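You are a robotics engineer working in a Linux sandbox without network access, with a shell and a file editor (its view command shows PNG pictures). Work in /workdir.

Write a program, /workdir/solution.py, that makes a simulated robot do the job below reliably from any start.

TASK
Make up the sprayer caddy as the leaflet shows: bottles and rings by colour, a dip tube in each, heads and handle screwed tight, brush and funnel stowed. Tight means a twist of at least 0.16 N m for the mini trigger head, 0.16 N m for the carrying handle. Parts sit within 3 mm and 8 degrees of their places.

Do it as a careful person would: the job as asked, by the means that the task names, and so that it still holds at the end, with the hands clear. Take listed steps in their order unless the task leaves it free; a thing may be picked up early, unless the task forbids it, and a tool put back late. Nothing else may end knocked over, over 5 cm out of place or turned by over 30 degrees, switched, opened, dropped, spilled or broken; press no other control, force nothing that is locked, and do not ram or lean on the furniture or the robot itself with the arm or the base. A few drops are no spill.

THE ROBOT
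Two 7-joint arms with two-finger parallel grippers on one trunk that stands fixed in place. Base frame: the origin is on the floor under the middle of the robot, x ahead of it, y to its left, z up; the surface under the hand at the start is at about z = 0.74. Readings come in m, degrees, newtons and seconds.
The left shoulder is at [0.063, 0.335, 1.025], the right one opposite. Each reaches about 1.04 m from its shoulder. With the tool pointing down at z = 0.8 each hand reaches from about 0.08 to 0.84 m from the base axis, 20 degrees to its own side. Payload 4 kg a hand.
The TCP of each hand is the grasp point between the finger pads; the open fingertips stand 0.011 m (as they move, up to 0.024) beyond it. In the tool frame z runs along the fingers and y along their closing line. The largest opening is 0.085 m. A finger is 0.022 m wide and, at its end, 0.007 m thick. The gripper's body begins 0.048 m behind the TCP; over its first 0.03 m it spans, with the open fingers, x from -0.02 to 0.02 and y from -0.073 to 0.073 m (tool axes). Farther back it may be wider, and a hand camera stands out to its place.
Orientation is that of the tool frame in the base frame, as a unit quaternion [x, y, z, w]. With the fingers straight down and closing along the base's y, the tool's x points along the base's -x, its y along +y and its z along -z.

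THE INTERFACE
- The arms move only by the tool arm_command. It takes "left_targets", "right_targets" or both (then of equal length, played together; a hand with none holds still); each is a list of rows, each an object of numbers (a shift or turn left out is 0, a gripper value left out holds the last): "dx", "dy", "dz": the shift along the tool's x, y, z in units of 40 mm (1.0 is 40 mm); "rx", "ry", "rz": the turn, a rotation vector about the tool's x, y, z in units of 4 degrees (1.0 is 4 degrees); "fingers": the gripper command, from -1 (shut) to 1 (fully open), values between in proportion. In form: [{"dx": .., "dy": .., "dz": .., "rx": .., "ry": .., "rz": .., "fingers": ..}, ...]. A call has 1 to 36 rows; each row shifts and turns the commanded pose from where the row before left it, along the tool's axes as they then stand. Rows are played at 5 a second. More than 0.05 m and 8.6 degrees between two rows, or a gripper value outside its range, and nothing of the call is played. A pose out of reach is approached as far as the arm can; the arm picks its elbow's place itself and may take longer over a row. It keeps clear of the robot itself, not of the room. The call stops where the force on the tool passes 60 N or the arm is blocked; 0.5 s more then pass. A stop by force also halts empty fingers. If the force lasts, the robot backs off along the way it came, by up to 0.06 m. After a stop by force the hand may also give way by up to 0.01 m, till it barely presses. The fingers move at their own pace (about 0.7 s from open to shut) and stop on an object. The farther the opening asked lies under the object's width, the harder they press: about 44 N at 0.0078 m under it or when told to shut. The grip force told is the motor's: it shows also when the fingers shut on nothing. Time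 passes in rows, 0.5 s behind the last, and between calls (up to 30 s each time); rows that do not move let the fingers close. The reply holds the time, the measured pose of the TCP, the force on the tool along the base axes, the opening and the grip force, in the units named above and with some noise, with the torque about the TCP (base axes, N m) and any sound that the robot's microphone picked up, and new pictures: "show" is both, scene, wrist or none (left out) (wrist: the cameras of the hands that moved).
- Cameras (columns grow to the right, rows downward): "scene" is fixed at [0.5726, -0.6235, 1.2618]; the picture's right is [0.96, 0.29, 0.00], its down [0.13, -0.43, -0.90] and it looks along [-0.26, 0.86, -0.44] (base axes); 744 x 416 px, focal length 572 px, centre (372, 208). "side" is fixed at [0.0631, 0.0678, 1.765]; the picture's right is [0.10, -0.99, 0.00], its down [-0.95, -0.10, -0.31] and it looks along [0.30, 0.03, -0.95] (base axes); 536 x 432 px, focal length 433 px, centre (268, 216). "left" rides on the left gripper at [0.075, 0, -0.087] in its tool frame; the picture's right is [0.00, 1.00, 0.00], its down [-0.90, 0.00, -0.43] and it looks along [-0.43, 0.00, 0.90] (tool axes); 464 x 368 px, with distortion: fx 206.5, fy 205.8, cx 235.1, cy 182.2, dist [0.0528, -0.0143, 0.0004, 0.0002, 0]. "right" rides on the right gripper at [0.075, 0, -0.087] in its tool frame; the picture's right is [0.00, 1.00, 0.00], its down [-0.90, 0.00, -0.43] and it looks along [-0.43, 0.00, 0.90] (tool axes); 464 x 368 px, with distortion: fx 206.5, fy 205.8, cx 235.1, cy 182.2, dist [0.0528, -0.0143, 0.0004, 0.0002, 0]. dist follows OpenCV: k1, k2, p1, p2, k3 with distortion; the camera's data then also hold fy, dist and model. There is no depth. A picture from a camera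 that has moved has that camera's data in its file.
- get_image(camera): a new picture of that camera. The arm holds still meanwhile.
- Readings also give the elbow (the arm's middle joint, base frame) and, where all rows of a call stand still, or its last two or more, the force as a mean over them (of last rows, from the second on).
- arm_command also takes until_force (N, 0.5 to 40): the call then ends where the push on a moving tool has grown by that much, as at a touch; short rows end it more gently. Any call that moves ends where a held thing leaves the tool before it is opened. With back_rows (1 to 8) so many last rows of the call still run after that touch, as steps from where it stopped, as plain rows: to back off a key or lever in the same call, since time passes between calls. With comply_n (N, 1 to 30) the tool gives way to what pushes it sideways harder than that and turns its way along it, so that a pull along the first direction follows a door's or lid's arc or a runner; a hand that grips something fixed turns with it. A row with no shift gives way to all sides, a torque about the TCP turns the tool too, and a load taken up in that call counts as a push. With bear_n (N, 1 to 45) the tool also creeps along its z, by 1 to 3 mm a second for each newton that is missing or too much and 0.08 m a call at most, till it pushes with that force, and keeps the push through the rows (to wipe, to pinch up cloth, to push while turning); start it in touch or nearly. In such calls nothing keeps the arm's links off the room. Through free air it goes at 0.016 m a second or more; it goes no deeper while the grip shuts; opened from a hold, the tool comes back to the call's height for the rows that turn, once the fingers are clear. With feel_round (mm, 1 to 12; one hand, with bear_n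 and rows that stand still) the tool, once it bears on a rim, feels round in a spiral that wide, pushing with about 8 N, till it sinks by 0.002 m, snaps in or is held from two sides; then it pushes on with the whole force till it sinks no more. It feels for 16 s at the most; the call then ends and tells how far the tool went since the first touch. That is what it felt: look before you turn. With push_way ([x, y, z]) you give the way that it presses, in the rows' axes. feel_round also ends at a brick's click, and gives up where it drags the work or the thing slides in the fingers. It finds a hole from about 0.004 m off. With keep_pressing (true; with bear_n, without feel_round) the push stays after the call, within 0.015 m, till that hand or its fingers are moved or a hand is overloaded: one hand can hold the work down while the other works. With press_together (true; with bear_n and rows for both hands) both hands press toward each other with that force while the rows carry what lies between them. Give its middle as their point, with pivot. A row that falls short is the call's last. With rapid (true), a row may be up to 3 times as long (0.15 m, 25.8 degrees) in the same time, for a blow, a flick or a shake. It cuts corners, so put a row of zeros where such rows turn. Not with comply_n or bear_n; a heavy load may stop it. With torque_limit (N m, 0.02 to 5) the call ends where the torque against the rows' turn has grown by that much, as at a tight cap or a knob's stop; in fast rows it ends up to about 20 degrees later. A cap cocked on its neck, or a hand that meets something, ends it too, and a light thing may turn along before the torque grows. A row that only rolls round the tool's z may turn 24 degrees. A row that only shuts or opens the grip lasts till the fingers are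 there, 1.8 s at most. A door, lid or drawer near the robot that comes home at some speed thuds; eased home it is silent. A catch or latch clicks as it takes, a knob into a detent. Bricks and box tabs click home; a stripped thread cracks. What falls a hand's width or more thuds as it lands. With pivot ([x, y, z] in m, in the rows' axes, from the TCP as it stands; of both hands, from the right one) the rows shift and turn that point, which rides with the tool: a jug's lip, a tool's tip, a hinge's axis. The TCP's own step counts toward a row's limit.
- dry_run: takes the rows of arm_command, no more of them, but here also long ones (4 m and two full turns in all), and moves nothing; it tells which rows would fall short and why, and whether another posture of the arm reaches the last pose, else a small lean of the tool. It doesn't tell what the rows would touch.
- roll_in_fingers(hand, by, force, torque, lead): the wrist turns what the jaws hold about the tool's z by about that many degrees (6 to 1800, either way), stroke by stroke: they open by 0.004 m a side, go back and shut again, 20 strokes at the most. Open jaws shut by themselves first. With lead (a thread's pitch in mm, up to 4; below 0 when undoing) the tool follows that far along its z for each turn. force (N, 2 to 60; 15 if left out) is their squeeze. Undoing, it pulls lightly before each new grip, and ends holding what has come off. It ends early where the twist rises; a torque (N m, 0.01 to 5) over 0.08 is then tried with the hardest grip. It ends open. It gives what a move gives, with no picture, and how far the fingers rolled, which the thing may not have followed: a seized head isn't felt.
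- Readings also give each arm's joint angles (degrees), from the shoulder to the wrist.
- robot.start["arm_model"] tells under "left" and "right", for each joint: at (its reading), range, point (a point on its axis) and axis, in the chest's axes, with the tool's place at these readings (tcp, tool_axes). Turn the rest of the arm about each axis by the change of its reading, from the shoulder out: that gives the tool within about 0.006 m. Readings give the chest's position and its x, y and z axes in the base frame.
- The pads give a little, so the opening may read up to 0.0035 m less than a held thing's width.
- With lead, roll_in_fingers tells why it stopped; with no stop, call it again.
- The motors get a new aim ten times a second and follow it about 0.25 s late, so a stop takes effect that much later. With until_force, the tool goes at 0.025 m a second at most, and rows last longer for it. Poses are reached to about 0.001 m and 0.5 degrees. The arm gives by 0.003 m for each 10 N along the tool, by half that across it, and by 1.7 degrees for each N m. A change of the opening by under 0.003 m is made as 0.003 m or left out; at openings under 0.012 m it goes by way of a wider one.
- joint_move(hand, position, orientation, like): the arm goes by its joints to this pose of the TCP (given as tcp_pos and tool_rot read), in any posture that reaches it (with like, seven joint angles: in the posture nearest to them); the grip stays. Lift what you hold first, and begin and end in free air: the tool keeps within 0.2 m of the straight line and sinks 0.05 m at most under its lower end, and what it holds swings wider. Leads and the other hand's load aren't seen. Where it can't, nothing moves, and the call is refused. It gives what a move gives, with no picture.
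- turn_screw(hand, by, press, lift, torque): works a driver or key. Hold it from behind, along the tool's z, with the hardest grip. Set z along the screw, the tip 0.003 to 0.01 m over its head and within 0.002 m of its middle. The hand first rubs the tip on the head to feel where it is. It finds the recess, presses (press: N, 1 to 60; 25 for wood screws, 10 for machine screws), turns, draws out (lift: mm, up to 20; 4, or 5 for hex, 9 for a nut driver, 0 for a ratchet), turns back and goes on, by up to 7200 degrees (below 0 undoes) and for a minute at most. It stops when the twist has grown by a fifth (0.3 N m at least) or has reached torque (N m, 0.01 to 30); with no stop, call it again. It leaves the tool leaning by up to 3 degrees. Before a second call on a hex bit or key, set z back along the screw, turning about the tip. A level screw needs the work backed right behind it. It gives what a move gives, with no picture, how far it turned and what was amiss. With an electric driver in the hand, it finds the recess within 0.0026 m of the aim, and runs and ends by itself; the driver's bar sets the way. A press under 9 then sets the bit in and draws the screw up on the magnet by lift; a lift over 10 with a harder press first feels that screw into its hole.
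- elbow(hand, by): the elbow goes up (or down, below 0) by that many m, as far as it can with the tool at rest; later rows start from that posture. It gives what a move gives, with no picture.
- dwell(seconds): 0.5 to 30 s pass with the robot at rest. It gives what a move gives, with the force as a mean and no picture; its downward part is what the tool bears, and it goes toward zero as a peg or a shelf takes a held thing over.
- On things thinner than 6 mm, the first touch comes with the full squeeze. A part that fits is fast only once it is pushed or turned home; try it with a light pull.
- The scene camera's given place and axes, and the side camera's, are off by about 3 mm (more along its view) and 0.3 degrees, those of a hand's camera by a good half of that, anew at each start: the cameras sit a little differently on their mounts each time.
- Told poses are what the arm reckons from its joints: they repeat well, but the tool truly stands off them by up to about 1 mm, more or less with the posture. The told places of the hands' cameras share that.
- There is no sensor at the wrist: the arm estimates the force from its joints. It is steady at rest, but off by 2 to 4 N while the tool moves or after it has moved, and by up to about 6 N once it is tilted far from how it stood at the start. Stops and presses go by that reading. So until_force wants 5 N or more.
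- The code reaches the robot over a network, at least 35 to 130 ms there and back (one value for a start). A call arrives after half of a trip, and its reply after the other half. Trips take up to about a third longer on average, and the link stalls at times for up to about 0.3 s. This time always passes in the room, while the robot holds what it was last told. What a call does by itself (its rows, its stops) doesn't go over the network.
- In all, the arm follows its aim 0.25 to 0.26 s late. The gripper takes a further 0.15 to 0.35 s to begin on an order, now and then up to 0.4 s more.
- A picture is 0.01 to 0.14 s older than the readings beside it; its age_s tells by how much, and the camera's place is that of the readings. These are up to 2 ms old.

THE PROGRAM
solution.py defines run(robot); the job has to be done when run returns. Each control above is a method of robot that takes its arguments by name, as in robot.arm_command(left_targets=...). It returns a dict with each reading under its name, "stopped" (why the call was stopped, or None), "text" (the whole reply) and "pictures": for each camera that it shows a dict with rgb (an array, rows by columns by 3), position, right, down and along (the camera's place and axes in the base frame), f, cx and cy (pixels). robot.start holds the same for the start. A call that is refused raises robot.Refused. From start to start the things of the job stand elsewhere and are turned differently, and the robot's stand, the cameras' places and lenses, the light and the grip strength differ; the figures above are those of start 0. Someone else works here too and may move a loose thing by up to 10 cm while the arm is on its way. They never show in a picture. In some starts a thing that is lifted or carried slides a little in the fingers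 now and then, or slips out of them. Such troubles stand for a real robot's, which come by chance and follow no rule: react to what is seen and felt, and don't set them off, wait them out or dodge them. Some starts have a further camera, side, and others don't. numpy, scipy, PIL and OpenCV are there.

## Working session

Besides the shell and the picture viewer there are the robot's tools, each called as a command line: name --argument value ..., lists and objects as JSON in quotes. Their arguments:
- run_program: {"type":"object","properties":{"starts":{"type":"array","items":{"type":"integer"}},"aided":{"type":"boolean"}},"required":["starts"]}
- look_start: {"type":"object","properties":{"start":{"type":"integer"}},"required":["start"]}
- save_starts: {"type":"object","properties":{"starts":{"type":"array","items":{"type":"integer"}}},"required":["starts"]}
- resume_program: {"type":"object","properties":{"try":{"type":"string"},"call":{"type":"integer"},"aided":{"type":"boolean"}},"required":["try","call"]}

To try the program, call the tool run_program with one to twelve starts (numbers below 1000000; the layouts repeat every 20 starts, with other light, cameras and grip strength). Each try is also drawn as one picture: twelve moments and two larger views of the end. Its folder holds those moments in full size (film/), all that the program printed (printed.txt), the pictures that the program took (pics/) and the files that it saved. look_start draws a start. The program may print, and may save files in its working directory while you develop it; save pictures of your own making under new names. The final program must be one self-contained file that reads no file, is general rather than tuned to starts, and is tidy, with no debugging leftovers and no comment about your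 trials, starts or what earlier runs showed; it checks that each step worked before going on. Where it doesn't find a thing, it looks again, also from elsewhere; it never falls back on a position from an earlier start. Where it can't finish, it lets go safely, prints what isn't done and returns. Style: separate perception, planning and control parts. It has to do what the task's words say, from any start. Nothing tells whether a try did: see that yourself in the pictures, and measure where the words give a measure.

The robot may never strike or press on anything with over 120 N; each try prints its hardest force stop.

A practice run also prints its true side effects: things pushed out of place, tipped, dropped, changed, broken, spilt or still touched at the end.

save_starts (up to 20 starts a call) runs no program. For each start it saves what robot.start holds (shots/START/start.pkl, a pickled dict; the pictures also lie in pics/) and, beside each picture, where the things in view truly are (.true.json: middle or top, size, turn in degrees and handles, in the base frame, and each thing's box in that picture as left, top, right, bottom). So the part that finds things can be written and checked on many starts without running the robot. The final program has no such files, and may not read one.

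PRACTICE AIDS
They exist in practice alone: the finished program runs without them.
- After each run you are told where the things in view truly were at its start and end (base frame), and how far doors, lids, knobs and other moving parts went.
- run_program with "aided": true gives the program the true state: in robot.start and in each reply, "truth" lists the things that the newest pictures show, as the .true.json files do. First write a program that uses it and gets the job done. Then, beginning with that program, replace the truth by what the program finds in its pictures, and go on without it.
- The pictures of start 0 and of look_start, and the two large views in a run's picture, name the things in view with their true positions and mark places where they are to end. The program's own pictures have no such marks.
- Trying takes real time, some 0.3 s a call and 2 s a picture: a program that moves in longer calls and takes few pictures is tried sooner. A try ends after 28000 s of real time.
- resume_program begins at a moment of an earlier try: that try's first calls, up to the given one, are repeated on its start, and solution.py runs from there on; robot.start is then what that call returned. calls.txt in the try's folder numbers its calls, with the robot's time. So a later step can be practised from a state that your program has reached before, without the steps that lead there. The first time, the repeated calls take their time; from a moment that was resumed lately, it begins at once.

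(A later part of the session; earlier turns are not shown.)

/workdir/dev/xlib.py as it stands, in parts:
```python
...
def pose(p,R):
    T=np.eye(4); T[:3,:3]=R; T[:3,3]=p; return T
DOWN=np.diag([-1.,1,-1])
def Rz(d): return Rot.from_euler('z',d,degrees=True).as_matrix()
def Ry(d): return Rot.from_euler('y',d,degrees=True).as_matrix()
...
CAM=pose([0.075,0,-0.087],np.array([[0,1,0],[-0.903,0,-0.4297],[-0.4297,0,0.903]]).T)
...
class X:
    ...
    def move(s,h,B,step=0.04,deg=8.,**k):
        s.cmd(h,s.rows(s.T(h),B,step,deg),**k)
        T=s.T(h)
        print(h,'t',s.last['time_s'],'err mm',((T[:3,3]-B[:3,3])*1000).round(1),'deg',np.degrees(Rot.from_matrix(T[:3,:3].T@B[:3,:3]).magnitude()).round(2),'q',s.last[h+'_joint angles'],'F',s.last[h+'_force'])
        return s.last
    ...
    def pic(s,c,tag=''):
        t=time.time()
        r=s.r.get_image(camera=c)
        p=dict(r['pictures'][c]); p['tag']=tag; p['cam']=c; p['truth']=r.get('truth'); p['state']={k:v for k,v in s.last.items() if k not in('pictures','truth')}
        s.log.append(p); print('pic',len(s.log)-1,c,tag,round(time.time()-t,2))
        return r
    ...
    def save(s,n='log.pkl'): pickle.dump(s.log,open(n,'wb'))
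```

```bash
cd /workdir; ls -R runs/003_start0 | head -60; cut -c1-600 runs/003_start0/printed.txt; cat runs/003_start0/calls.txt | cut -c1-200
```

```text
runs/003_start0:
calls.txt
film
film.png
log.pkl
pics
printed.txt
solution.py

runs/003_start0/film:
00_0s.png
01_0s.png
02_5s.png
03_5s.png
04_12s.png
05_12s.png
06_17s.png
07_17s.png
08_24s.png
09_24s.png
10_25s.png
11_25s.png

runs/003_start0/pics:
000_left.json
000_left.png
000_right.json
000_right.png
000_scene.json
000_scene.png
000_side.json
000_side.png
004_left.json
004_left.png
006_left.json
006_left.png
008_left.json
008_left.png
011_left.json
011_left.png
013_left.json
013_left.png
017_left.json
017_left.png
022_right.json
022_right.png
/workdir/runs/003_start0 ['.link', 'solution.py', 'printed.txt', 'pics'] 2 True
['Refused', 'start']
[{'name': 'sprayer caddy', 'centre': [0.434, 0.188, 0.765], 'size': [0.176, 0.176, 0.05], 'yaw': -93.0, 'tilt': 0, 'foot_top_z': [0.74, 0.79]}, {'name': 'blue square bottle', 'centre': [0.281, 0.458, 0.79], 'size': [0.042, 0.042, 0.101], 'yaw': 3.0, 'tilt': 0, 'foot_top_z': [0.74, 0.841]}, {'name': 'blue neck ring', 'centre': [0.299, 0.25, 0.744], 'size': [0.033, 0.033, 0.009], 'yaw': 65.0, 'tilt': 0, 'foot_top_z': [0.74, 0.749]}, {'name': 'dip tube', 'centre': [0.505, -0.152, 0.799], 'size': [0.02, 0.02, 0.098], 'yaw': 85.0, 'tilt': 0, 'foot_top_z': [0.75, 0.848]}, {'name': 'red square bottle
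right t 2.9 err mm [0.5 0.3 0.2] deg 0.16 q [17.9, -3.2, 11.4, 99.6, 0.7, 83.5, 173.6] F [-0.3, -1.2, 0.6]
time_s: 2.9
left_tcp_pos: [0.4989, 0.3977, 1.0072]
left_tool_rot: [0.004, 1.0, 0.002, 0.0]
left_force: [0.2, -0.7, 0.1]
left_torque: [0.13, 0.03, 0.02]
left_opening: 0.0853
left_grasp_force: 0.0
left_joint angles: [29.0, 27.4, 57.9, 90.0, -23.6, 75.8, -147.6]
left_elbow: [0.2381, 0.2411, 1.3959]
right_tcp_pos: [0.3505, -0.2997, 1.1002]
right_tool_rot: [-0.001, 1.0, -0.001, 0.0]
right_force: [-0.3, -1.2, 0.6]
right_torque: [0.23, -0.07, 0.09]
right_opening: 0.0853
right_grasp_force: 0.1
right_joint angles: [17.9, -3.2, 11.4, 99.6, 0.7, 83.5, 173.6]
right_elbow: [0.0411, -0.342, 1.4449]
right joints allow a turn about the tool's z of: [350.0, 0.0]
chest position: [0.0002, 0.0002, 1.0248]
chest axes: [[1.0, 0.0, 0.0], [0.0, 1.0, 0.0], [0.0, 0.0, 1.0]]
left t 5.3 err mm [ 0.4  0.7 -0.1] deg 0.37 q [43.2, 27.5, 55.2, 88.7, -30.7, 58.0, -157.4] F [0.6, 0.3, 0.3]
pic 0 left leaflet 1.07
taken
dict_keys(['stopped', 'text', 'taken', 'truth', 'pictures'])
[{'name': 'sprayer caddy', 'centre': [0.434, 0.188, 0.765], 'size': [0.176, 0.176, 0.05], 'yaw': -93.0, 'tilt': 0, 'foot_top_z': [0.74, 0.79]}, {'name': 'blue square bottle', 'centre': [0.281, 0.458, 0.79], 'size': [0.042, 0.042, 0.101], 'yaw': 3.0, 'tilt': 0, 'foot_top_z': [0.74, 0.841]}, {'name': 'blue neck ring', 'centre': [0.299, 0.25, 0.744], 'size': [0.033, 0.033, 0.009], 'yaw': 65.0, 'tilt': 0, 'foot_top_z': [0.74, 0.749]}, {'name': 'dip tube', 'centre': [0.505, -0.152, 0.799], 'size': [0.02, 0.02, 0.098], 'yaw': 85.0, 'tilt': 0, 'foot_top_z': [0.75, 0.848]}, {'name': 'red square bottle
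left t 7.7 err mm [-0.  -0.2  0.6] deg 0.42 q [42.9, 45.8, 47.4, 82.3, -39.4, 52.9, -163.1] F [0.3, -1.0, 0.5]
pic 1 left leaflet 0.73
left t 9.0 err mm [ 0.2 -0.   0.3] deg 0.5 q [32.8, 51.0, 48.4, 51.2, -37.3, 75.3, -172.3] F [2.0, 0.9, -0.5]
pic 2 left leaflet 0.65
left t 11.9 err mm [ 1.3  0.4 -1.5] deg 0.18 q [24.3, 42.4, 44.3, 87.5, -42.0, 51.4, -142.3] F [0.6, -0.4, -0.5]
pic 3 left leaflet 0.96
left t 13.4 err mm [-0.5  0.1 -0.3] deg 0.44 q [18.3, 47.2, 46.3, 58.5, -38.5, 72.5, -153.6] F [0.2, -1.5, -1.0]
pic 4 left leaflet 0.7
left t 15.5 err mm [-0.4 -1.7 -0.1] deg 0.66 q [42.0, 24.0, 57.3, 85.3, -20.2, 81.1, -164.4] F [0.7, 1.5, 0.1]
left t 17.5 err mm [ 0.5 -0.8 -0.8] deg 0.51 q [14.6, 41.0, 48.8, 88.0, -32.3, 66.3, -139.2] F [-1.0, -0.7, -0.2]
pic 5 left handle 0.98
['sprayer caddy', 'blue square bottle', 'blue neck ring', 'dip tube', 'red square bottle', 'red neck ring', 'dip tube', 'yellow square bottle', 'yellow neck ring', 'dip tube', 'green square bottle', 'green neck ring', 'dip tube', 'neck brush', 'mini funnel', 'mini trigger head']
left t 19.4 err mm [-0.8  0.7  0.2] deg 0.51 q [49.5, 16.1, 59.4, 94.2, -14.2, 77.4, -167.8] F [-0.7, 0.4, -0.8]
right t 22.3 err mm [ 0.  -0.9  0.8] deg 0.11 q [41.5, 22.7, -1.0, 86.3, 0.5, 71.0, 137.6] F [-0.1, -0.7, -0.2]
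right t 24.5 err mm [-0.3  0.7  0.2] deg 0.11 q [41.9, 30.8, -0.6, 98.0, 0.5, 51.2, 137.4] F [0.9, 0.2, -0.4]
pic 6 right heads 0.97
[{'name': 'sprayer caddy', 'centre': [0.434, 0.188, 0.765], 'size': [0.176, 0.176, 0.05], 'yaw': -93.0, 'tilt': 0, 'foot_top_z': [0.74, 0.79]}, {'name': 'blue square bottle', 'centre': [0.281, 0.458, 0.79], 'size': [0.042, 0.042, 0.101], 'yaw': 3.0, 'tilt': 0, 'foot_top_z': [0.74, 0.841]}, {'name': 'blue neck ring', 'centre': [0.299, 0.25, 0.744], 'size': [0.033, 0.033, 0.009], 'yaw': 65.0, 'tilt': 0, 'foot_top_z': [0.74, 0.749]}, {'name': 'dip tube', 'centre': [0.505, -0.152, 0.799], 'size': [0.02, 0.02, 0.098], 'yaw': 85.0, 'tilt': 0, 'foot_top_z': [0.75, 0.848]}, {'name': 'red square bottle
1 2.9 s arm_command
2 5.3 s arm_command
3 5.4 s get_image
4 7.7 s arm_command
5 7.8 s get_image
6 9.0 s arm_command
7 9.1 s get_image
8 11.9 s arm_command
9 12.0 s get_image
10 13.4 s arm_command
11 13.5 s get_image
12 15.5 s arm_command
13 17.5 s arm_command
14 17.6 s get_image
15 19.4 s arm_command
16 22.3 s arm_command
17 24.5 s arm_command
18 24.6 s get_image
```

```bash
cd /workdir; cat > dev/mont.py <<'EOF'
import sys, pickle, cv2, numpy as np
def montage(ims, cols, out, sc=2, labels=None):
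    ims=[cv2.resize(np.ascontiguousarray(i),None,fx=sc,fy=sc,interpolation=cv2.INTER_CUBIC) if sc!=1 else np.ascontiguousarray(i) for i in ims]
    h=max(i.shape[0] for i in ims); w=max(i.shape[1] for i in ims)
    ims=[cv2.copyMakeBorder(i,0,h-i.shape[0]+2,0,w-i.shape[1]+2,0) for i in ims]
    if labels:
        for i,l in zip(ims,labels): cv2.putText(i,str(l),(5,16),0,0.55,(255,0,255),1,cv2.LINE_AA)
    while len(ims)%cols: ims.append(np.zeros_like(ims[0]))
    cv2.imwrite(out,np.vstack([np.hstack(ims[i:i+cols]) for i in range(0,len(ims),cols)])[:,:,::-1])
if __name__=='__main__':
    L=pickle.load(open(sys.argv[1],'rb')); idx=eval(sys.argv[2]); 
    montage([L[i]['rgb'] for i in idx],int(sys.argv[3]),'/workdir/v/m.png',float(sys.argv[4]),[f"{i} {L[i]['tag']}" for i in idx])
EOF
python3 dev/mont.py runs/003_start0/log.pkl "[1,2,3,4]" 2 2
```

```text
(no output)
```

View /workdir/v/m.png

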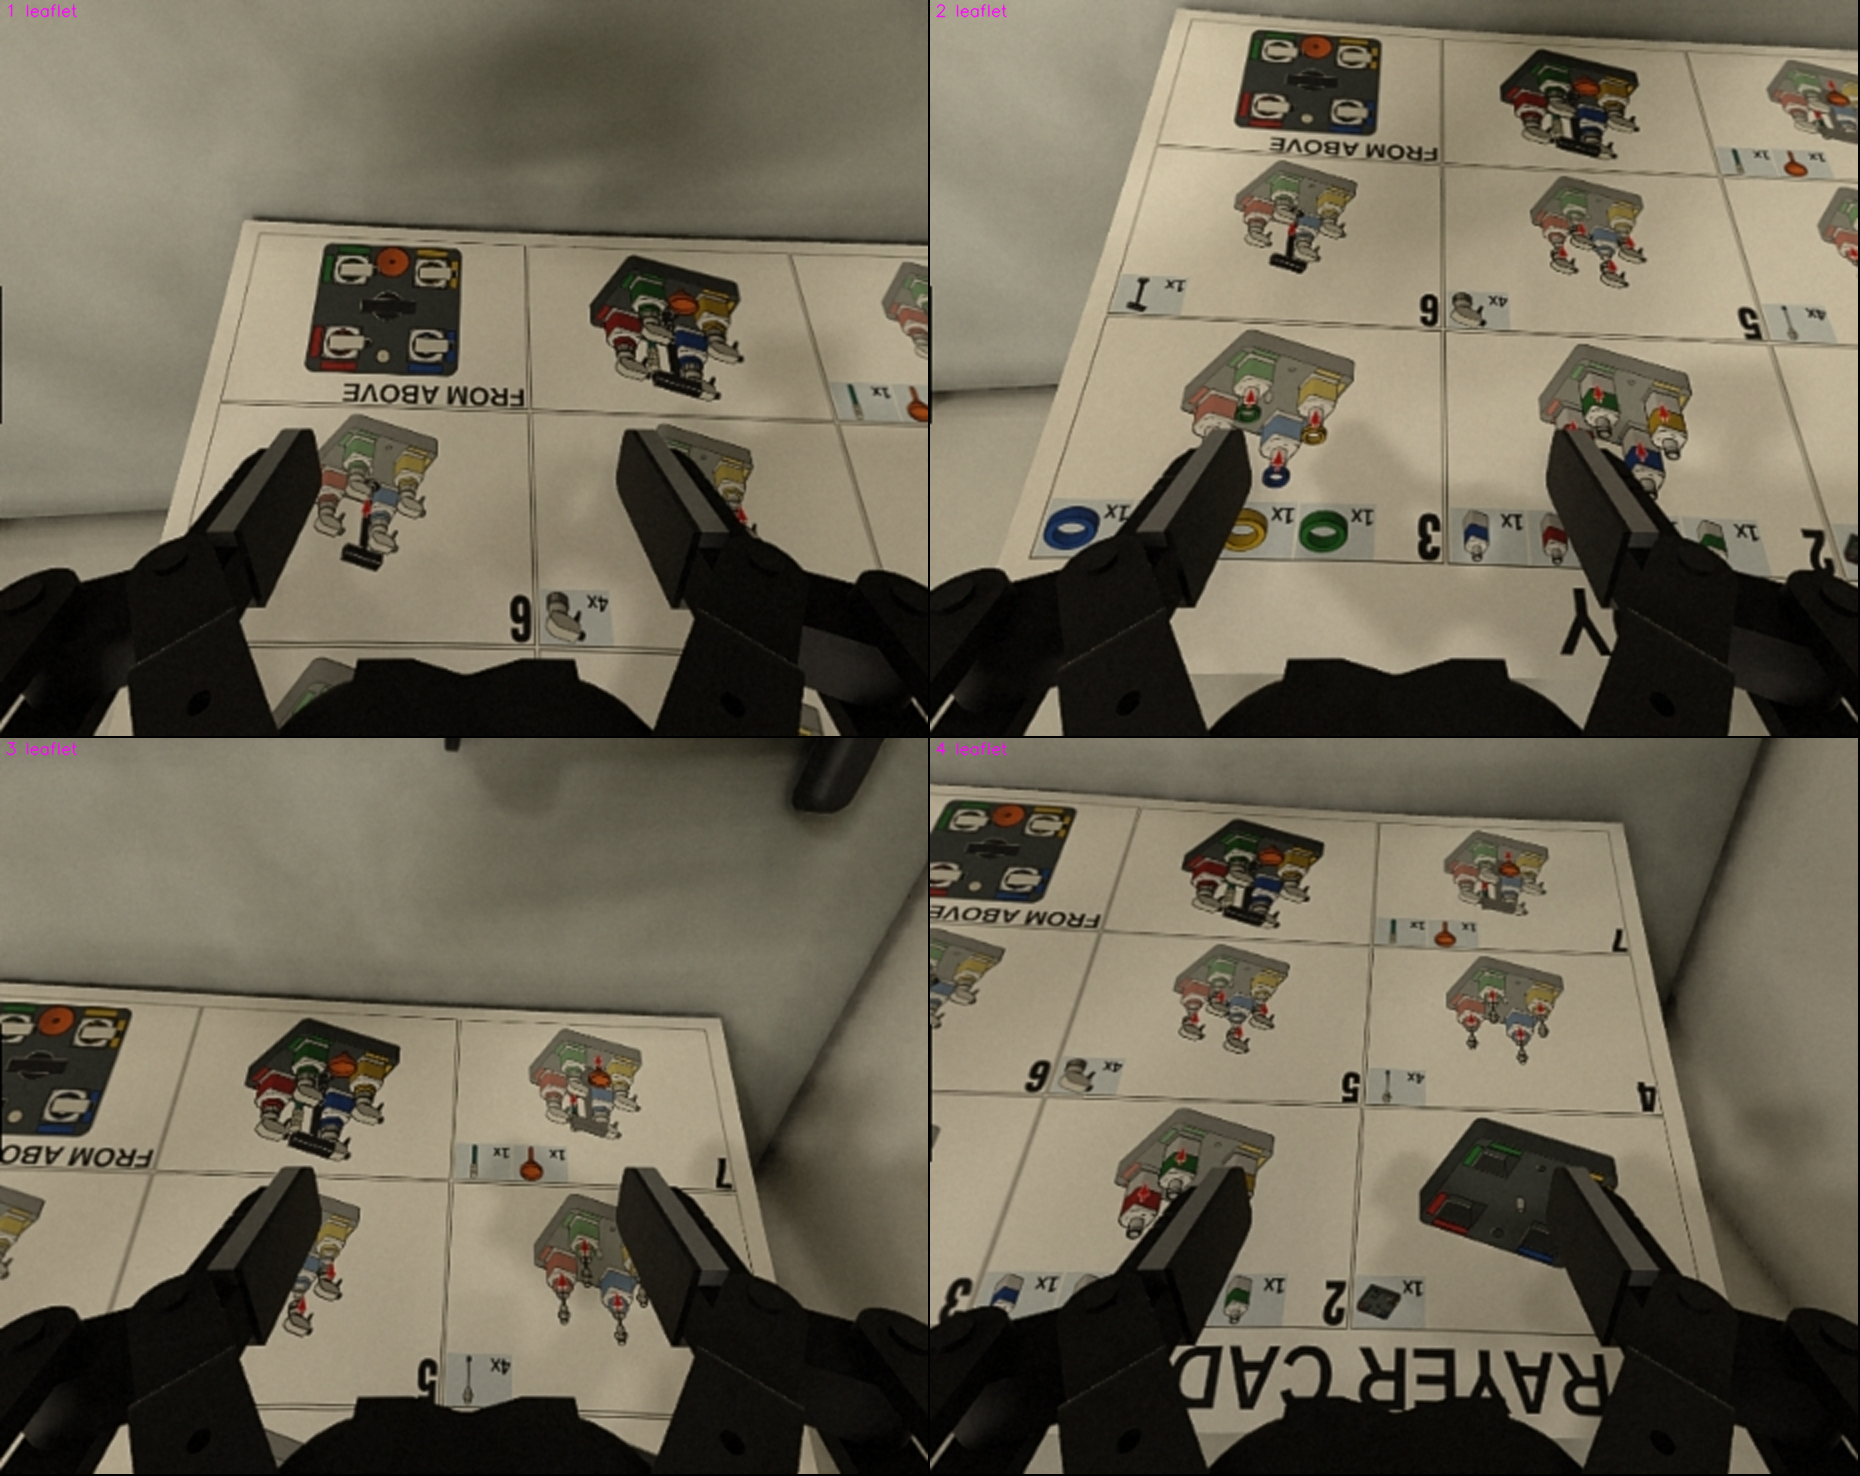

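```bash
cd /workdir; python3 dev/mont.py runs/003_start0/log.pkl "[5,6]" 2 2; python3 -c "
import pickle,cv2,numpy as np
L=pickle.load(open('runs/003_start0/log.pkl','rb'))
a=L[1]['rgb'][110:300,130:400][::-1,::-1]
cv2.imwrite('v/a.png',cv2.resize(a,None,fx=5,fy=5,interpolation=cv2.INTER_CUBIC)[:,:,::-1])
"
```

```text
(no output)
```

View /workdir/v/m.png

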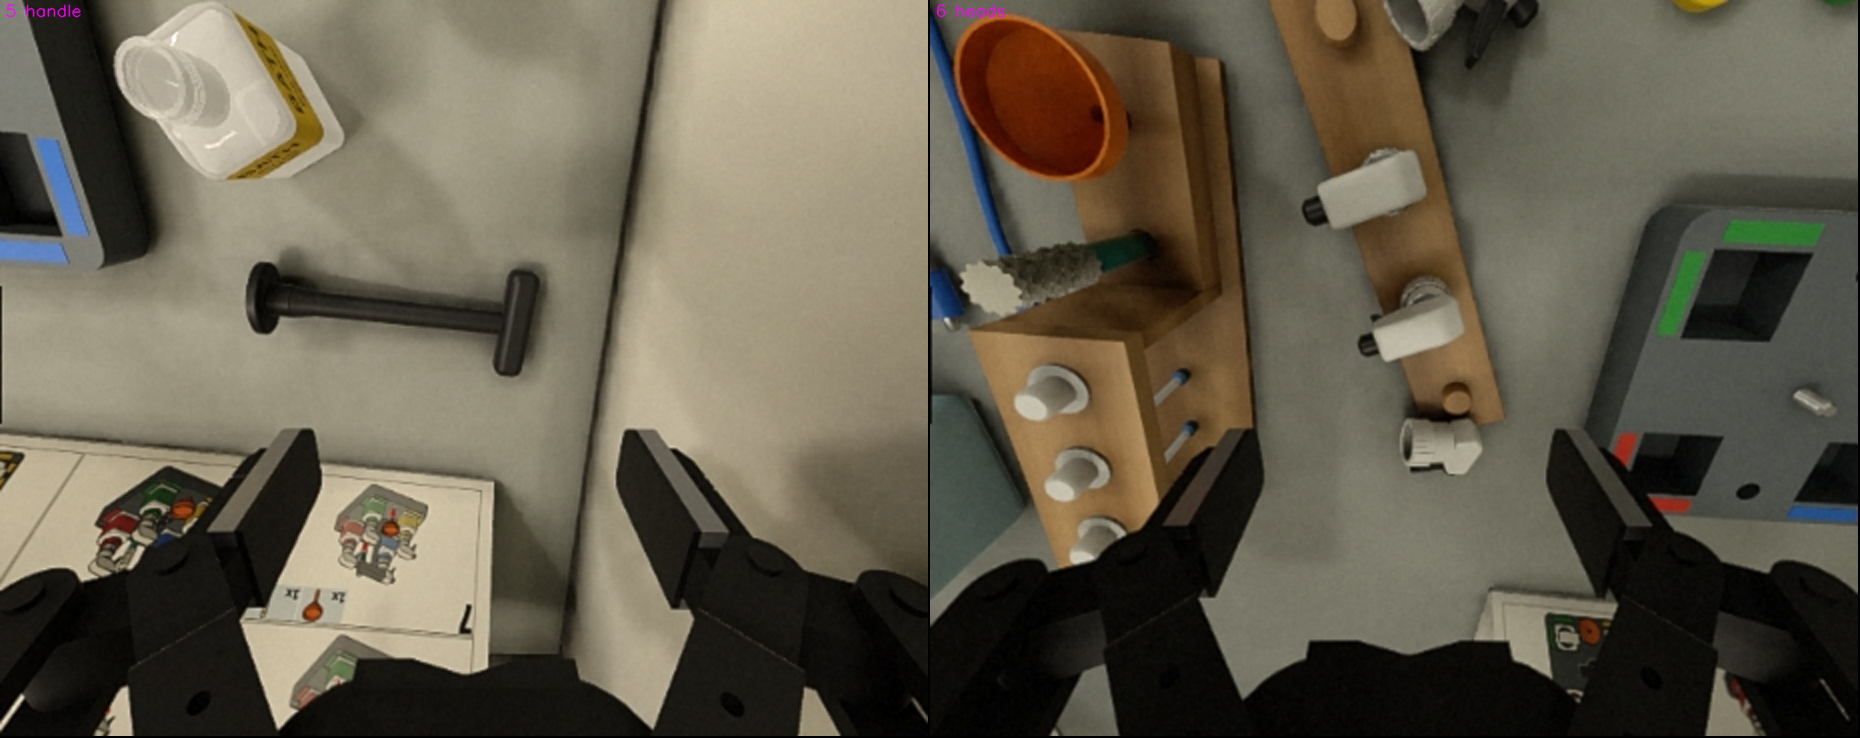

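View /workdir/v/a.png

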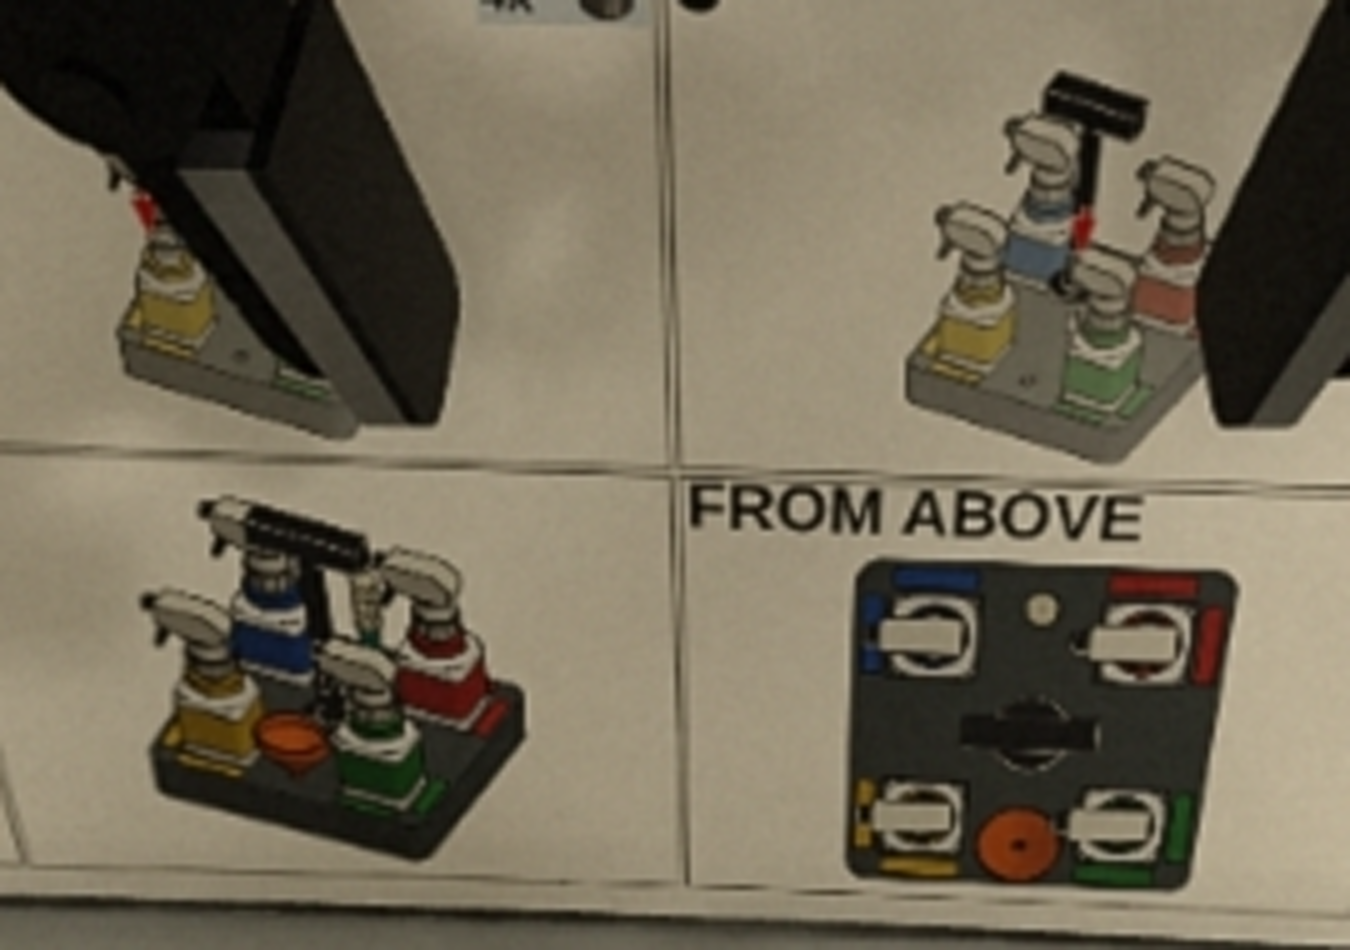

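```bash
cd /workdir; python3 -c "
import pickle
for s in range(20):
    st=pickle.load(open(f'shots/{s}/start.pkl','rb'))
    print(s,[(p['rgb'].shape,p['f'],p['fy'],p['cx'],p['cy'],p['dist'].tolist(), p['rgb'].mean((0,1)).round().tolist()) for c,p in st['pictures'].items() if c in('left','right')], st['left_joint angles'])
" | cut -c1-330
cat > dev/x2.py <<'EOF'
def run(robot):
    x=X(robot); t0=time.time()
    x.move('right',pose([0.35,-0.25,1.1],DOWN@Rz(-40)))
    c=np.array([0.434,0.188,0.775])
    def top(h,target,d,yaw,tilt=0,tag=''):
        R=Rz(yaw)@Ry(-tilt)@DOWN
        C=pose(np.zeros(3),R)@CAM
        ax=C[:3,:3]@np.array([0,-0.25,1.]); ax/=np.linalg.norm(ax)
        p=np.array(target)-d*ax-C[:3,3]
        x.move(h,pose(p,R)); x.pic(h,tag)
    for yaw in (0,-60,-120,-180,-240):
        top('left',c,0.24,yaw,0,'caddy')
    for yaw in (-200,-100,-20):
        top('left',c,0.30,yaw,15,'caddy')
    for yaw in (0,-60):
        top('left',c,0.20,yaw,25,'caddy')
    print('real',time.time()-t0)
    x.move('left',pose([0.45,0.3,1.05],DOWN))
    r=robot.dry_run(left_targets=[dict(rz=-30.),dict(dx=-20.)]); print({k:v for k,v in r.items()})
    r=robot.dry_run(left_targets=[dict(rz=30.),dict(dx=-2.)]); print({k:v for k,v in r.items()})
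    t=time.time()
    x.last=robot.joint_move(hand='left',position=[0.4,0.33,1.1],orientation=list(Rot.from_matrix(Rz(-90)@DOWN).as_quat()),like=[0,20,0,80,0,80,-90]); print(x.last['text'],time.time()-t)
    x.move('right',pose([0.40,-0.05,1.05],DOWN))
    for yaw in (0,60,120,180,240):
        top('right',c+[0,-0.03,0],0.26,yaw,0,'caddy')
    c2=[0.40,-0.08,0.79]
    for yaw in (240,180,120,60,0):
        top('right',c2,0.22,yaw,0,'rack')
    for yaw in (0,45,90):
        top('right',c2,0.24,yaw,30,'rack')
    x.pic('scene'); x.pic('side')
    print('real',time.time()-t0)
    x.save()
EOF
cat dev/xlib.py dev/x2.py > solution.py
```

```text
0 [((368, 464, 3), 206.5, 205.8, 235.1, 182.2, [0.0528, -0.0143, 0.0004, 0.0002, 0.0], [86.0, 83.0, 70.0]), ((368, 464, 3), 206.5, 205.8, 235.1, 182.2, [0.0528, -0.0143, 0.0004, 0.0002, 0.0], [102.0, 96.0, 81.0])] [29.0, 27.4, 57.9, 90.0, -23.6, 75.8, -147.6]
1 [((368, 464, 3), 206.5, 205.8, 235.1, 182.2, [0.0528, -0.0143, 0.0004, 0.0002, 0.0], [105.0, 107.0, 100.0]), ((368, 464, 3), 206.5, 205.8, 235.1, 182.2, [0.0528, -0.0143, 0.0004, 0.0002, 0.0], [110.0, 110.0, 101.0])] [28.1, 23.4, 54.9, 92.1, -19.8, 74.8, -150.1]
2 [((368, 464, 3), 206.5, 205.8, 235.1, 182.2, [0.0528, -0.0143, 0.0004, 0.0002, 0.0], [110.0, 113.0, 106.0]), ((368, 464, 3), 206.5, 205.8, 235.1, 182.2, [0.0528, -0.0143, 0.0004, 0.0002, 0.0], [109.0, 106.0, 96.0])] [-27.9, 40.9, -73.8, 79.2, 38.9, 87.8, 137.1]
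3 [((368, 464, 3), 206.5, 205.8, 235.1, 182.2, [0.0528, -0.0143, 0.0004, 0.0002, 0.0], [100.0, 95.0, 80.0]), ((368, 464, 3), 206.5, 205.8, 235.1, 182.2, [0.0528, -0.0143, 0.0004, 0.0002, 0.0], [81.0, 78.0, 67.0])] [33.8, 30.9, 53.0, 83.4, -24.8, 77.9, -159.6]
4 [((368, 464, 3), 206.5, 205.8, 235.1, 182.2, [0.0528, -0.0143, 0.0004, 0.0002, 0.0], [114.0, 113.0, 98.0]), ((368, 464, 3), 206.5, 205.8, 235.1, 182.2, [0.0528, -0.0143, 0.0004, 0.0002, 0.0], [104.0, 102.0, 88.0])] [-12.8, 14.9, -26.2, 81.5, 6.6, 85.1, 166.8]
5 [((368, 464, 3), 206.5, 205.8, 235.1, 182.2, [0.0528, -0.0143, 0.0004, 0.0002, 0.0], [84.0, 87.0, 80.0]), ((368, 464, 3), 206.5, 205.8, 235.1, 182.2, [0.0528, -0.0143, 0.0004, 0.0002, 0.0], [100.0, 104.0, 96.0])] [-23.4, 16.8, -39.3, 86.8, 10.7, 80.2, 163.4]
6 [((368, 464, 3), 206.5, 205.8, 235.1, 182.2, [0.0528, -0.0143, 0.0004, 0.0002, 0.0], [82.0, 85.0, 76.0]), ((368, 464, 3), 206.5, 205.8, 235.1, 182.2, [0.0528, -0.0143, 0.0004, 0.0002, 0.0], [81.0, 83.0, 75.0])] [-25.1, 24.1, -53.8, 81.2, 19.3, 84.3, 151.7]
7 [((368, 464, 3), 206.5, 205.8, 235.1, 182.2, [0.0528, -0.0143, 0.0004, 0.0002, 0.0], [76.0, 71.0, 59.0]), ((368, 464, 3), 206.5, 205.8, 235.1, 182.2, [0.0528, -0.0143, 0.0004, 0.0002, 0.0], [89.0, 87.0, 76.0])] [36.5, 30.4, 66.9, 77.6, -27.6, 89.4, -152.6]
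8 [((368, 464, 3), 206.5, 205.8, 235.1, 182.2, [0.0528, -0.0143, 0.0004, 0.0002, 0.0], [116.0, 107.0, 86.0]), ((368, 464, 3), 206.5, 205.8, 235.1, 182.2, [0.0528, -0.0143, 0.0004, 0.0002, 0.0], [110.0, 104.0, 89.0])] [-11.3, 24.4, -38.1, 83.0, 15.2, 77.8, 152.5]
9 [((368, 464, 3), 206.5, 205.8, 235.1, 182.2, [0.0528, -0.0143, 0.0004, 0.0002, 0.0], [107.0, 105.0, 93.0]), ((368, 464, 3), 206.5, 205.8, 235.1, 182.2, [0.0528, -0.0143, 0.0004, 0.0002, 0.0], [104.0, 93.0, 80.0])] [-8.5, 24.5, -34.9, 82.6, 14.0, 77.4, 152.9]
10 [((368, 464, 3), 206.5, 205.8, 235.1, 182.2, [0.0528, -0.0143, 0.0004, 0.0002, 0.0], [90.0, 79.0, 63.0]), ((368, 464, 3), 206.5, 205.8, 235.1, 182.2, [0.0528, -0.0143, 0.0004, 0.0002, 0.0], [93.0, 84.0, 69.0])] [-10.9, 14.8, -22.9, 86.1, 5.8, 80.2, 167.7]
11 [((368, 464, 3), 206.5, 205.8, 235.1, 182.2, [0.0528, -0.0143, 0.0004, 0.0002, 0.0], [98.0, 93.0, 81.0]), ((368, 464, 3), 206.5, 205.8, 235.1, 182.2, [0.0528, -0.0143, 0.0004, 0.0002, 0.0], [115.0, 112.0, 101.0])] [57.3, 25.3, 76.4, 91.2, -24.7, 83.1, -159.1]
12 [((368, 464, 3), 206.5, 205.8, 235.1, 182.2, [0.0528, -0.0143, 0.0004, 0.0002, 0.0], [88.0, 82.0, 70.0]), ((368, 464, 3), 206.5, 205.8, 235.1, 182.2, [0.0528, -0.0143, 0.0004, 0.0002, 0.0], [92.0, 89.0, 78.0])] [-4.4, 19.9, -24.5, 80.3, 8.1, 81.4, 160.1]
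13 [((368, 464, 3), 206.5, 205.8, 235.1, 182.2, [0.0528, -0.0143, 0.0004, 0.0002, 0.0], [80.0, 83.0, 77.0]), ((368, 464, 3), 206.5, 205.8, 235.1, 182.2, [0.0528, -0.0143, 0.0004, 0.0002, 0.0], [88.0, 88.0, 79.0])] [-4.4, 17.6, -20.8, 81.4, 6.2, 82.1, 163.6]
14 [((368, 464, 3), 206.5, 205.8, 235.1, 182.2, [0.0528, -0.0143, 0.0004, 0.0002, 0.0], [92.0, 86.0, 74.0]), ((368, 464, 3), 206.5, 205.8, 235.1, 182.2, [0.0528, -0.0143, 0.0004, 0.0002, 0.0], [83.0, 81.0, 71.0])] [-14.6, 24.0, -38.8, 88.3, 15.3, 73.0, 153.8]
15 [((368, 464, 3), 206.5, 205.8, 235.1, 182.2, [0.0528, -0.0143, 0.0004, 0.0002, 0.0], [89.0, 87.0, 81.0]), ((368, 464, 3), 206.5, 205.8, 235.1, 182.2, [0.0528, -0.0143, 0.0004, 0.0002, 0.0], [76.0, 73.0, 68.0])] [-17.7, 19.3, -35.6, 89.7, 11.5, 74.7, 160.5]
16 [((368, 464, 3), 206.5, 205.8, 235.1, 182.2, [0.0528, -0.0143, 0.0004, 0.0002, 0.0], [85.0, 80.0, 68.0]), ((368, 464, 3), 206.5, 205.8, 235.1, 182.2, [0.0528, -0.0143, 0.0004, 0.0002, 0.0], [96.0, 86.0, 72.0])] [21.8, 34.9, 57.2, 80.9, -29.2, 79.9, -144.3]
17 [((368, 464, 3), 206.5, 205.8, 235.1, 182.2, [0.0528, -0.0143, 0.0004, 0.0002, 0.0], [82.0, 84.0, 78.0]), ((368, 464, 3), 206.5, 205.8, 235.1, 182.2, [0.0528, -0.0143, 0.0004, 0.0002, 0.0], [94.0, 90.0, 82.0])] [-15.3, 30.0, -52.4, 78.7, 23.6, 82.5, 143.6]
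18 [((368, 464, 3), 206.5, 205.8, 235.1, 182.2, [0.0528, -0.0143, 0.0004, 0.0002, 0.0], [98.0, 92.0, 75.0]), ((368, 464, 3), 206.5, 205.8, 235.1, 182.2, [0.0528, -0.0143, 0.0004, 0.0002, 0.0], [91.0, 85.0, 69.0])] [-7.6, 22.0, -30.1, 83.8, 11.1, 77.1, 156.9]
19 [((368, 464, 3), 206.5, 205.8, 235.1, 182.2, [0.0528, -0.0143, 0.0004, 0.0002, 0.0], [92.0, 90.0, 83.0]), ((368, 464, 3), 206.5, 205.8, 235.1, 182.2, [0.0528, -0.0143, 0.0004, 0.0002, 0.0], [93.0, 88.0, 78.0])] [32.1, 23.5, 62.2, 81.8, -20.7, 86.8, -150.8]
```

run_program --starts '[0]'

```text
start 0: the program ran to its end; ended at 58 s after 54 calls; force stops 0; side effects: none; picture: runs/004_start0/film.png
truly, at the start (base frame, m): sprayer caddy middle [0.434, 0.188, 0.765], turned -93.0 degrees; blue square bottle middle [0.281, 0.458, 0.79], turned 3.0 degrees; blue neck ring middle [0.299, 0.25, 0.744], turned 65.0 degrees; dip tube middle [0.505, -0.152, 0.799], turned 85.0 degrees; red square bottle middle [0.335, 0.344, 0.79], turned -74.0 degrees; red neck ring middle [0.246, 0.369, 0.744], turned 121.0 degrees; dip tube middle [0.469, -0.149, 0.799], turned 85.0 degrees; yellow square bottle middle [0.456, 0.36, 0.79], turned -153.0 degrees; yellow neck ring middle [0.251, 0.103, 0.744], turned 88.0 degrees; dip tube middle [0.433, -0.146, 0.799], turned 85.0 degrees; green square bottle middle [0.358, 0.409, 0.79], turned 90.0 degrees; green neck ring middle [0.249, 0.161, 0.744], turned 91.0 degrees; dip tube middle [0.397, -0.143, 0.799], turned 85.0 degrees; neck brush middle [0.357, -0.14, 0.798], turned 85.0 degrees; mini funnel middle [0.307, -0.136, 0.78], turned 85.0 degrees; mini trigger head middle [0.484, 0.002, 0.758], turned 165.0 degrees
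truly, at the end (base frame, m): sprayer caddy middle [0.434, 0.188, 0.765], turned -93.0 degrees; blue square bottle middle [0.281, 0.458, 0.79], turned 3.0 degrees; blue neck ring middle [0.299, 0.25, 0.744], turned 65.0 degrees; dip tube middle [0.505, -0.152, 0.799], turned 85.0 degrees; red square bottle middle [0.335, 0.344, 0.79], turned -74.0 degrees; red neck ring middle [0.246, 0.369, 0.744], turned 121.0 degrees; dip tube middle [0.469, -0.149, 0.799], turned 85.0 degrees; yellow square bottle middle [0.456, 0.36, 0.79], turned -153.0 degrees; yellow neck ring middle [0.251, 0.103, 0.744], turned 88.0 degrees; dip tube middle [0.433, -0.146, 0.799], turned 85.0 degrees; green square bottle middle [0.358, 0.409, 0.79], turned 90.0 degrees; green neck ring middle [0.249, 0.161, 0.744], turned 91.0 degrees; dip tube middle [0.397, -0.143, 0.799], turned 85.0 degrees; neck brush middle [0.357, -0.14, 0.798], turned 85.0 degrees; mini funnel middle [0.307, -0.136, 0.78], turned 85.0 degrees; mini trigger head middle [0.484, 0.002, 0.758], turned 165.0 degrees
force: 0.1
left_joint angles: [-8.7, 4.2, -9.2, 92.2, 0.7, 83.8, -90.8]
left_elbow: [0.089, 0.3398, 1.4439]
right_tcp_pos: [0.3498, -0.25, 1.1006]
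right_tool_rot: [-0.341, 0.94, -0.001, 0.0]
right_force: [0.2, 1.2, -0.1]
right_torque: [0.0, -0.15, 0.01]
right_opening: 0.0853
right_grasp_force: 0.1
right_joint angles: [-59.5, 23.3, -102.7, 96.6, 22.8, 88.9, 175.3]
right_elbow: [0.1301, -0.4752, 1.4141]
chest position: [0.0002, 0.0002, 1.0248]
chest axes: [[1.0, 0.0, 0.0], [0.0, 1.0, 0.0], [0.0, 0.0, 1.0]] 3.1453263759613037
right t 36.4 err mm [-0.6  0.1 -0.3] deg 0.6 q [2.9, 29.6, -60.1, 81.7, 25.4, 83.7, 117.1] F [0.9, -0.9, 0.8]
right t 38.7 err mm [-0.7  1.6  1.6] deg 0.54 q [35.2, 55.9, -47.5, 48.5, 37.7, 87.0, 111.7] F [0.4, -0.4, -0.9]
pic 10 right caddy 0.83
right t 41.0 err mm [-0.6 -0.5  0.8] deg 0.28 q [36.3, 59.8, -57.0, 45.1, 46.5, 91.3, 167.6] F [0.6, 0.1, 1.6]
pic 11 right caddy 1.11
right t 43.1 err mm [16.9 -2.2 -0.5] deg 41.45 q [34.0, 75.6, -104.9, 47.1, 89.2, 110.5, 175.4] F [0.8, 0.4, -0.3]
pic 12 right caddy 0.81
right t 44.0 err mm [28.9 17.3 -1.2] deg 101.45 q [33.7, 75.6, -104.9, 47.5, 89.1, 110.4, 175.2] F [0.1, -0.1, -0.5]
pic 13 right caddy 0.74
right t 45.0 err mm [17.6 36.6 -1.2] deg 161.45 q [33.5, 75.7, -104.9, 47.7, 89.0, 110.4, 175.2] F [0.3, 0.0, 0.7]
pic 14 right caddy 0.78
right t 45.9 err mm [ 54.5 280.2  22.1] deg 161.03 q [33.5, 76.7, -107.7, 48.5, 91.5, 111.7, 175.2] F [-0.6, 0.9, 0.4]
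pic 15 right rack 0.74
right t 46.8 err mm [ 69.9 251.4  21.7] deg 100.55 q [33.6, 77.7, -110.1, 49.0, 93.6, 112.9, 175.3] F [1.0, 0.4, 0.3]
pic 16 right rack 0.94
right t 48.1 err mm [ 41.8 176.5  16.6] deg 32.76 q [27.3, 81.5, -116.8, 63.8, 94.1, 117.4, 175.2] F [0.0, -0.2, -0.3]
pic 17 right rack 0.77
right t 49.9 err mm [-0.1 -1.   0.4] deg 0.15 q [-2.6, 70.5, -102.0, 95.4, 69.2, 99.3, 143.5] F [0.8, -0.5, 0.2]
pic 18 right rack 0.85
right t 52.2 err mm [ 0.9  1.1 -0.3] deg 0.16 q [-7.8, 63.6, -93.8, 95.6, 63.5, 90.9, 91.2] F [-0.3, -0.7, -0.1]
pic 19 right rack 1.12
right t 53.8 err mm [-0.5  0.  -0.3] deg 0.31 q [4.5, 43.8, -89.5, 126.9, 76.0, 82.0, 50.5] F [-1.1, 0.5, -0.5]
pic 20 right rack 0.75
right t 55.7 err mm [ 0.7 -0.2  0. ] deg 0.37 q [-26.8, 63.8, -114.1, 136.1, 83.6, 76.0, 106.8] F [-0.5, 0.4, -0.4]
pic 21 right rack 0.88
right t 57.6 err mm [-0.8  1.   0. ] deg 0.47 q [-27.4, 92.2, -129.1, 117.6, 74.0, 95.0, 175.6] F [-0.7, 2.1, 1.4]
pic 22 right rack 1.09
pic 23 scene  0.67
pic 24 side  0.58
real 60.826693296432495
```

```bash
cd /workdir; head -42 runs/004_start0/printed.txt | cut -c1-700; python3 dev/mont.py runs/004_start0/log.pkl "[0,2,5,8,9,10,18,19,20,21,22,17]" 4 1
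```

```text
right t 3.8 err mm [ 0.  -0.4  0.6] deg 0.43 q [-60.1, 23.6, -103.2, 96.8, 22.8, 88.7, 175.4] F [0.0, -0.2, -0.2]
left t 5.6 err mm [-0.4 -0.5 -0.3] deg 0.47 q [60.8, 34.0, 63.1, 102.6, -33.1, 64.6, -166.7] F [0.3, -0.2, -0.9]
pic 0 left caddy 1.2
left t 7.9 err mm [0.8 0.9 0.6] deg 0.34 q [55.0, 27.5, 46.5, 103.0, -23.2, 59.5, -119.5] F [0.4, -0.5, -0.1]
pic 1 left caddy 0.84
left t 10.2 err mm [-0.6 -0.6 -0.6] deg 0.49 q [47.8, 21.3, 31.1, 107.7, -13.6, 54.5, -70.8] F [-0.2, 1.3, 0.7]
pic 2 left caddy 0.92
left t 12.5 err mm [0.6 0.2 0.5] deg 0.2 q [35.5, 17.7, 17.1, 110.7, -6.4, 52.6, -15.2] F [1.0, -0.2, -0.7]
pic 3 left caddy 1.18
left t 14.8 err mm [-0.3 -0.1 -0.1] deg 0.36 q [22.9, 17.8, 6.2, 110.1, -2.2, 52.0, 44.5] F [-0.6, -0.8, 0.7]
pic 4 left caddy 0.83
left t 16.7 err mm [ 0.3 -0.2 -0.3] deg 0.29 q [30.3, 32.2, 16.3, 77.9, -7.2, 86.1, 6.4] F [-0.2, -0.1, 0.1]
pic 5 left caddy 0.84
left t 20.0 err mm [-1.   0.8 -0.6] deg 0.54 q [32.1, 18.3, 38.1, 103.4, -28.1, 68.7, -63.4] F [-0.5, -0.3, 0.1]
pic 6 left caddy 1.25
left t 22.9 err mm [0.8 0.  0.3] deg 0.26 q [94.2, 1.7, 76.9, 121.8, -3.6, 42.7, -175.4] F [1.1, 0.0, -0.2]
pic 7 left caddy 0.83
left t 24.3 err mm [-0.5  0.4 -0.5] deg 0.62 q [79.5, 20.4, 60.2, 134.9, -31.7, 13.3, -174.8] F [0.1, -1.2, 1.9]
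pic 8 left caddy 0.75
left t 26.8 err mm [ 0.4  0.2 -0.2] deg 0.1 q [-4.3, 17.5, -8.7, 127.9, -43.0, 27.1, -86.3] F [0.0, 0.1, 0.8]
pic 9 left caddy 1.11
real 26.401575088500977
left t 29.4 err mm [ 0.1  1.1 -0.2] deg 0.58 q [31.9, 12.8, 35.6, 93.3, -8.1, 76.5, -175.3] F [0.2, -1.0, -0.6]
{'stopped': None, 'text': 'left hand would fall short: row 1, 2 (row 1: joint 6, 7 at its end (1 is at the shoulder); short by 0.002 m and 62.0 degrees; no clear posture reaches the last pose from here; it does with the tool turned by [13.0, 7.0, 0.0] degrees about the base axes)', 'left hand would fall short': 'row 1, 2 (row 1: joint 6, 7 at its end (1 is at the shoulder); short by 0.002 m and 62.0 degrees; no clear posture reaches the last pose from here; it does with the tool turned by [13.0, 7.0, 0.0] degrees about the base axes)', 'pictures': {}}
{'stopped': None, 'text': 'every row is in reach', 'every row is in reach': '', 'pictures': {}}
time_s: 34.6
left_tcp_pos: [0.4, 0.3302, 1.1]
left_tool_rot: [0.705, 0.709, -0.001, -0.001]
left_force: [-1.1, 0.4, 0.5]
left_torque: [-0.12, -0.16, -0.01]
left_opening: 0.0853
left_grasp_force: 0.1
left_joint angles: [-8.7, 4.2, -9.2, 92.2, 0.7, 83.8, -90.8]
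left_elbow: [0.089, 0.3398, 1.4439]
right_tcp_pos: [0.3498, -0.25, 1.1006]
right_tool_rot: [-0.341, 0.94, -0.001, 0.0]
right_force: [0.2, 1.2, -0.1]
right_torque: [0.0, -0.15, 0.01]
right_opening: 0.0853
right_grasp_force: 0.1
right_joint angles: [-59.5, 23.3, -102.7, 96.6, 22.8, 88.9, 175.3]
right_elbow: [0.1301, -0.4752, 1.4141]
```

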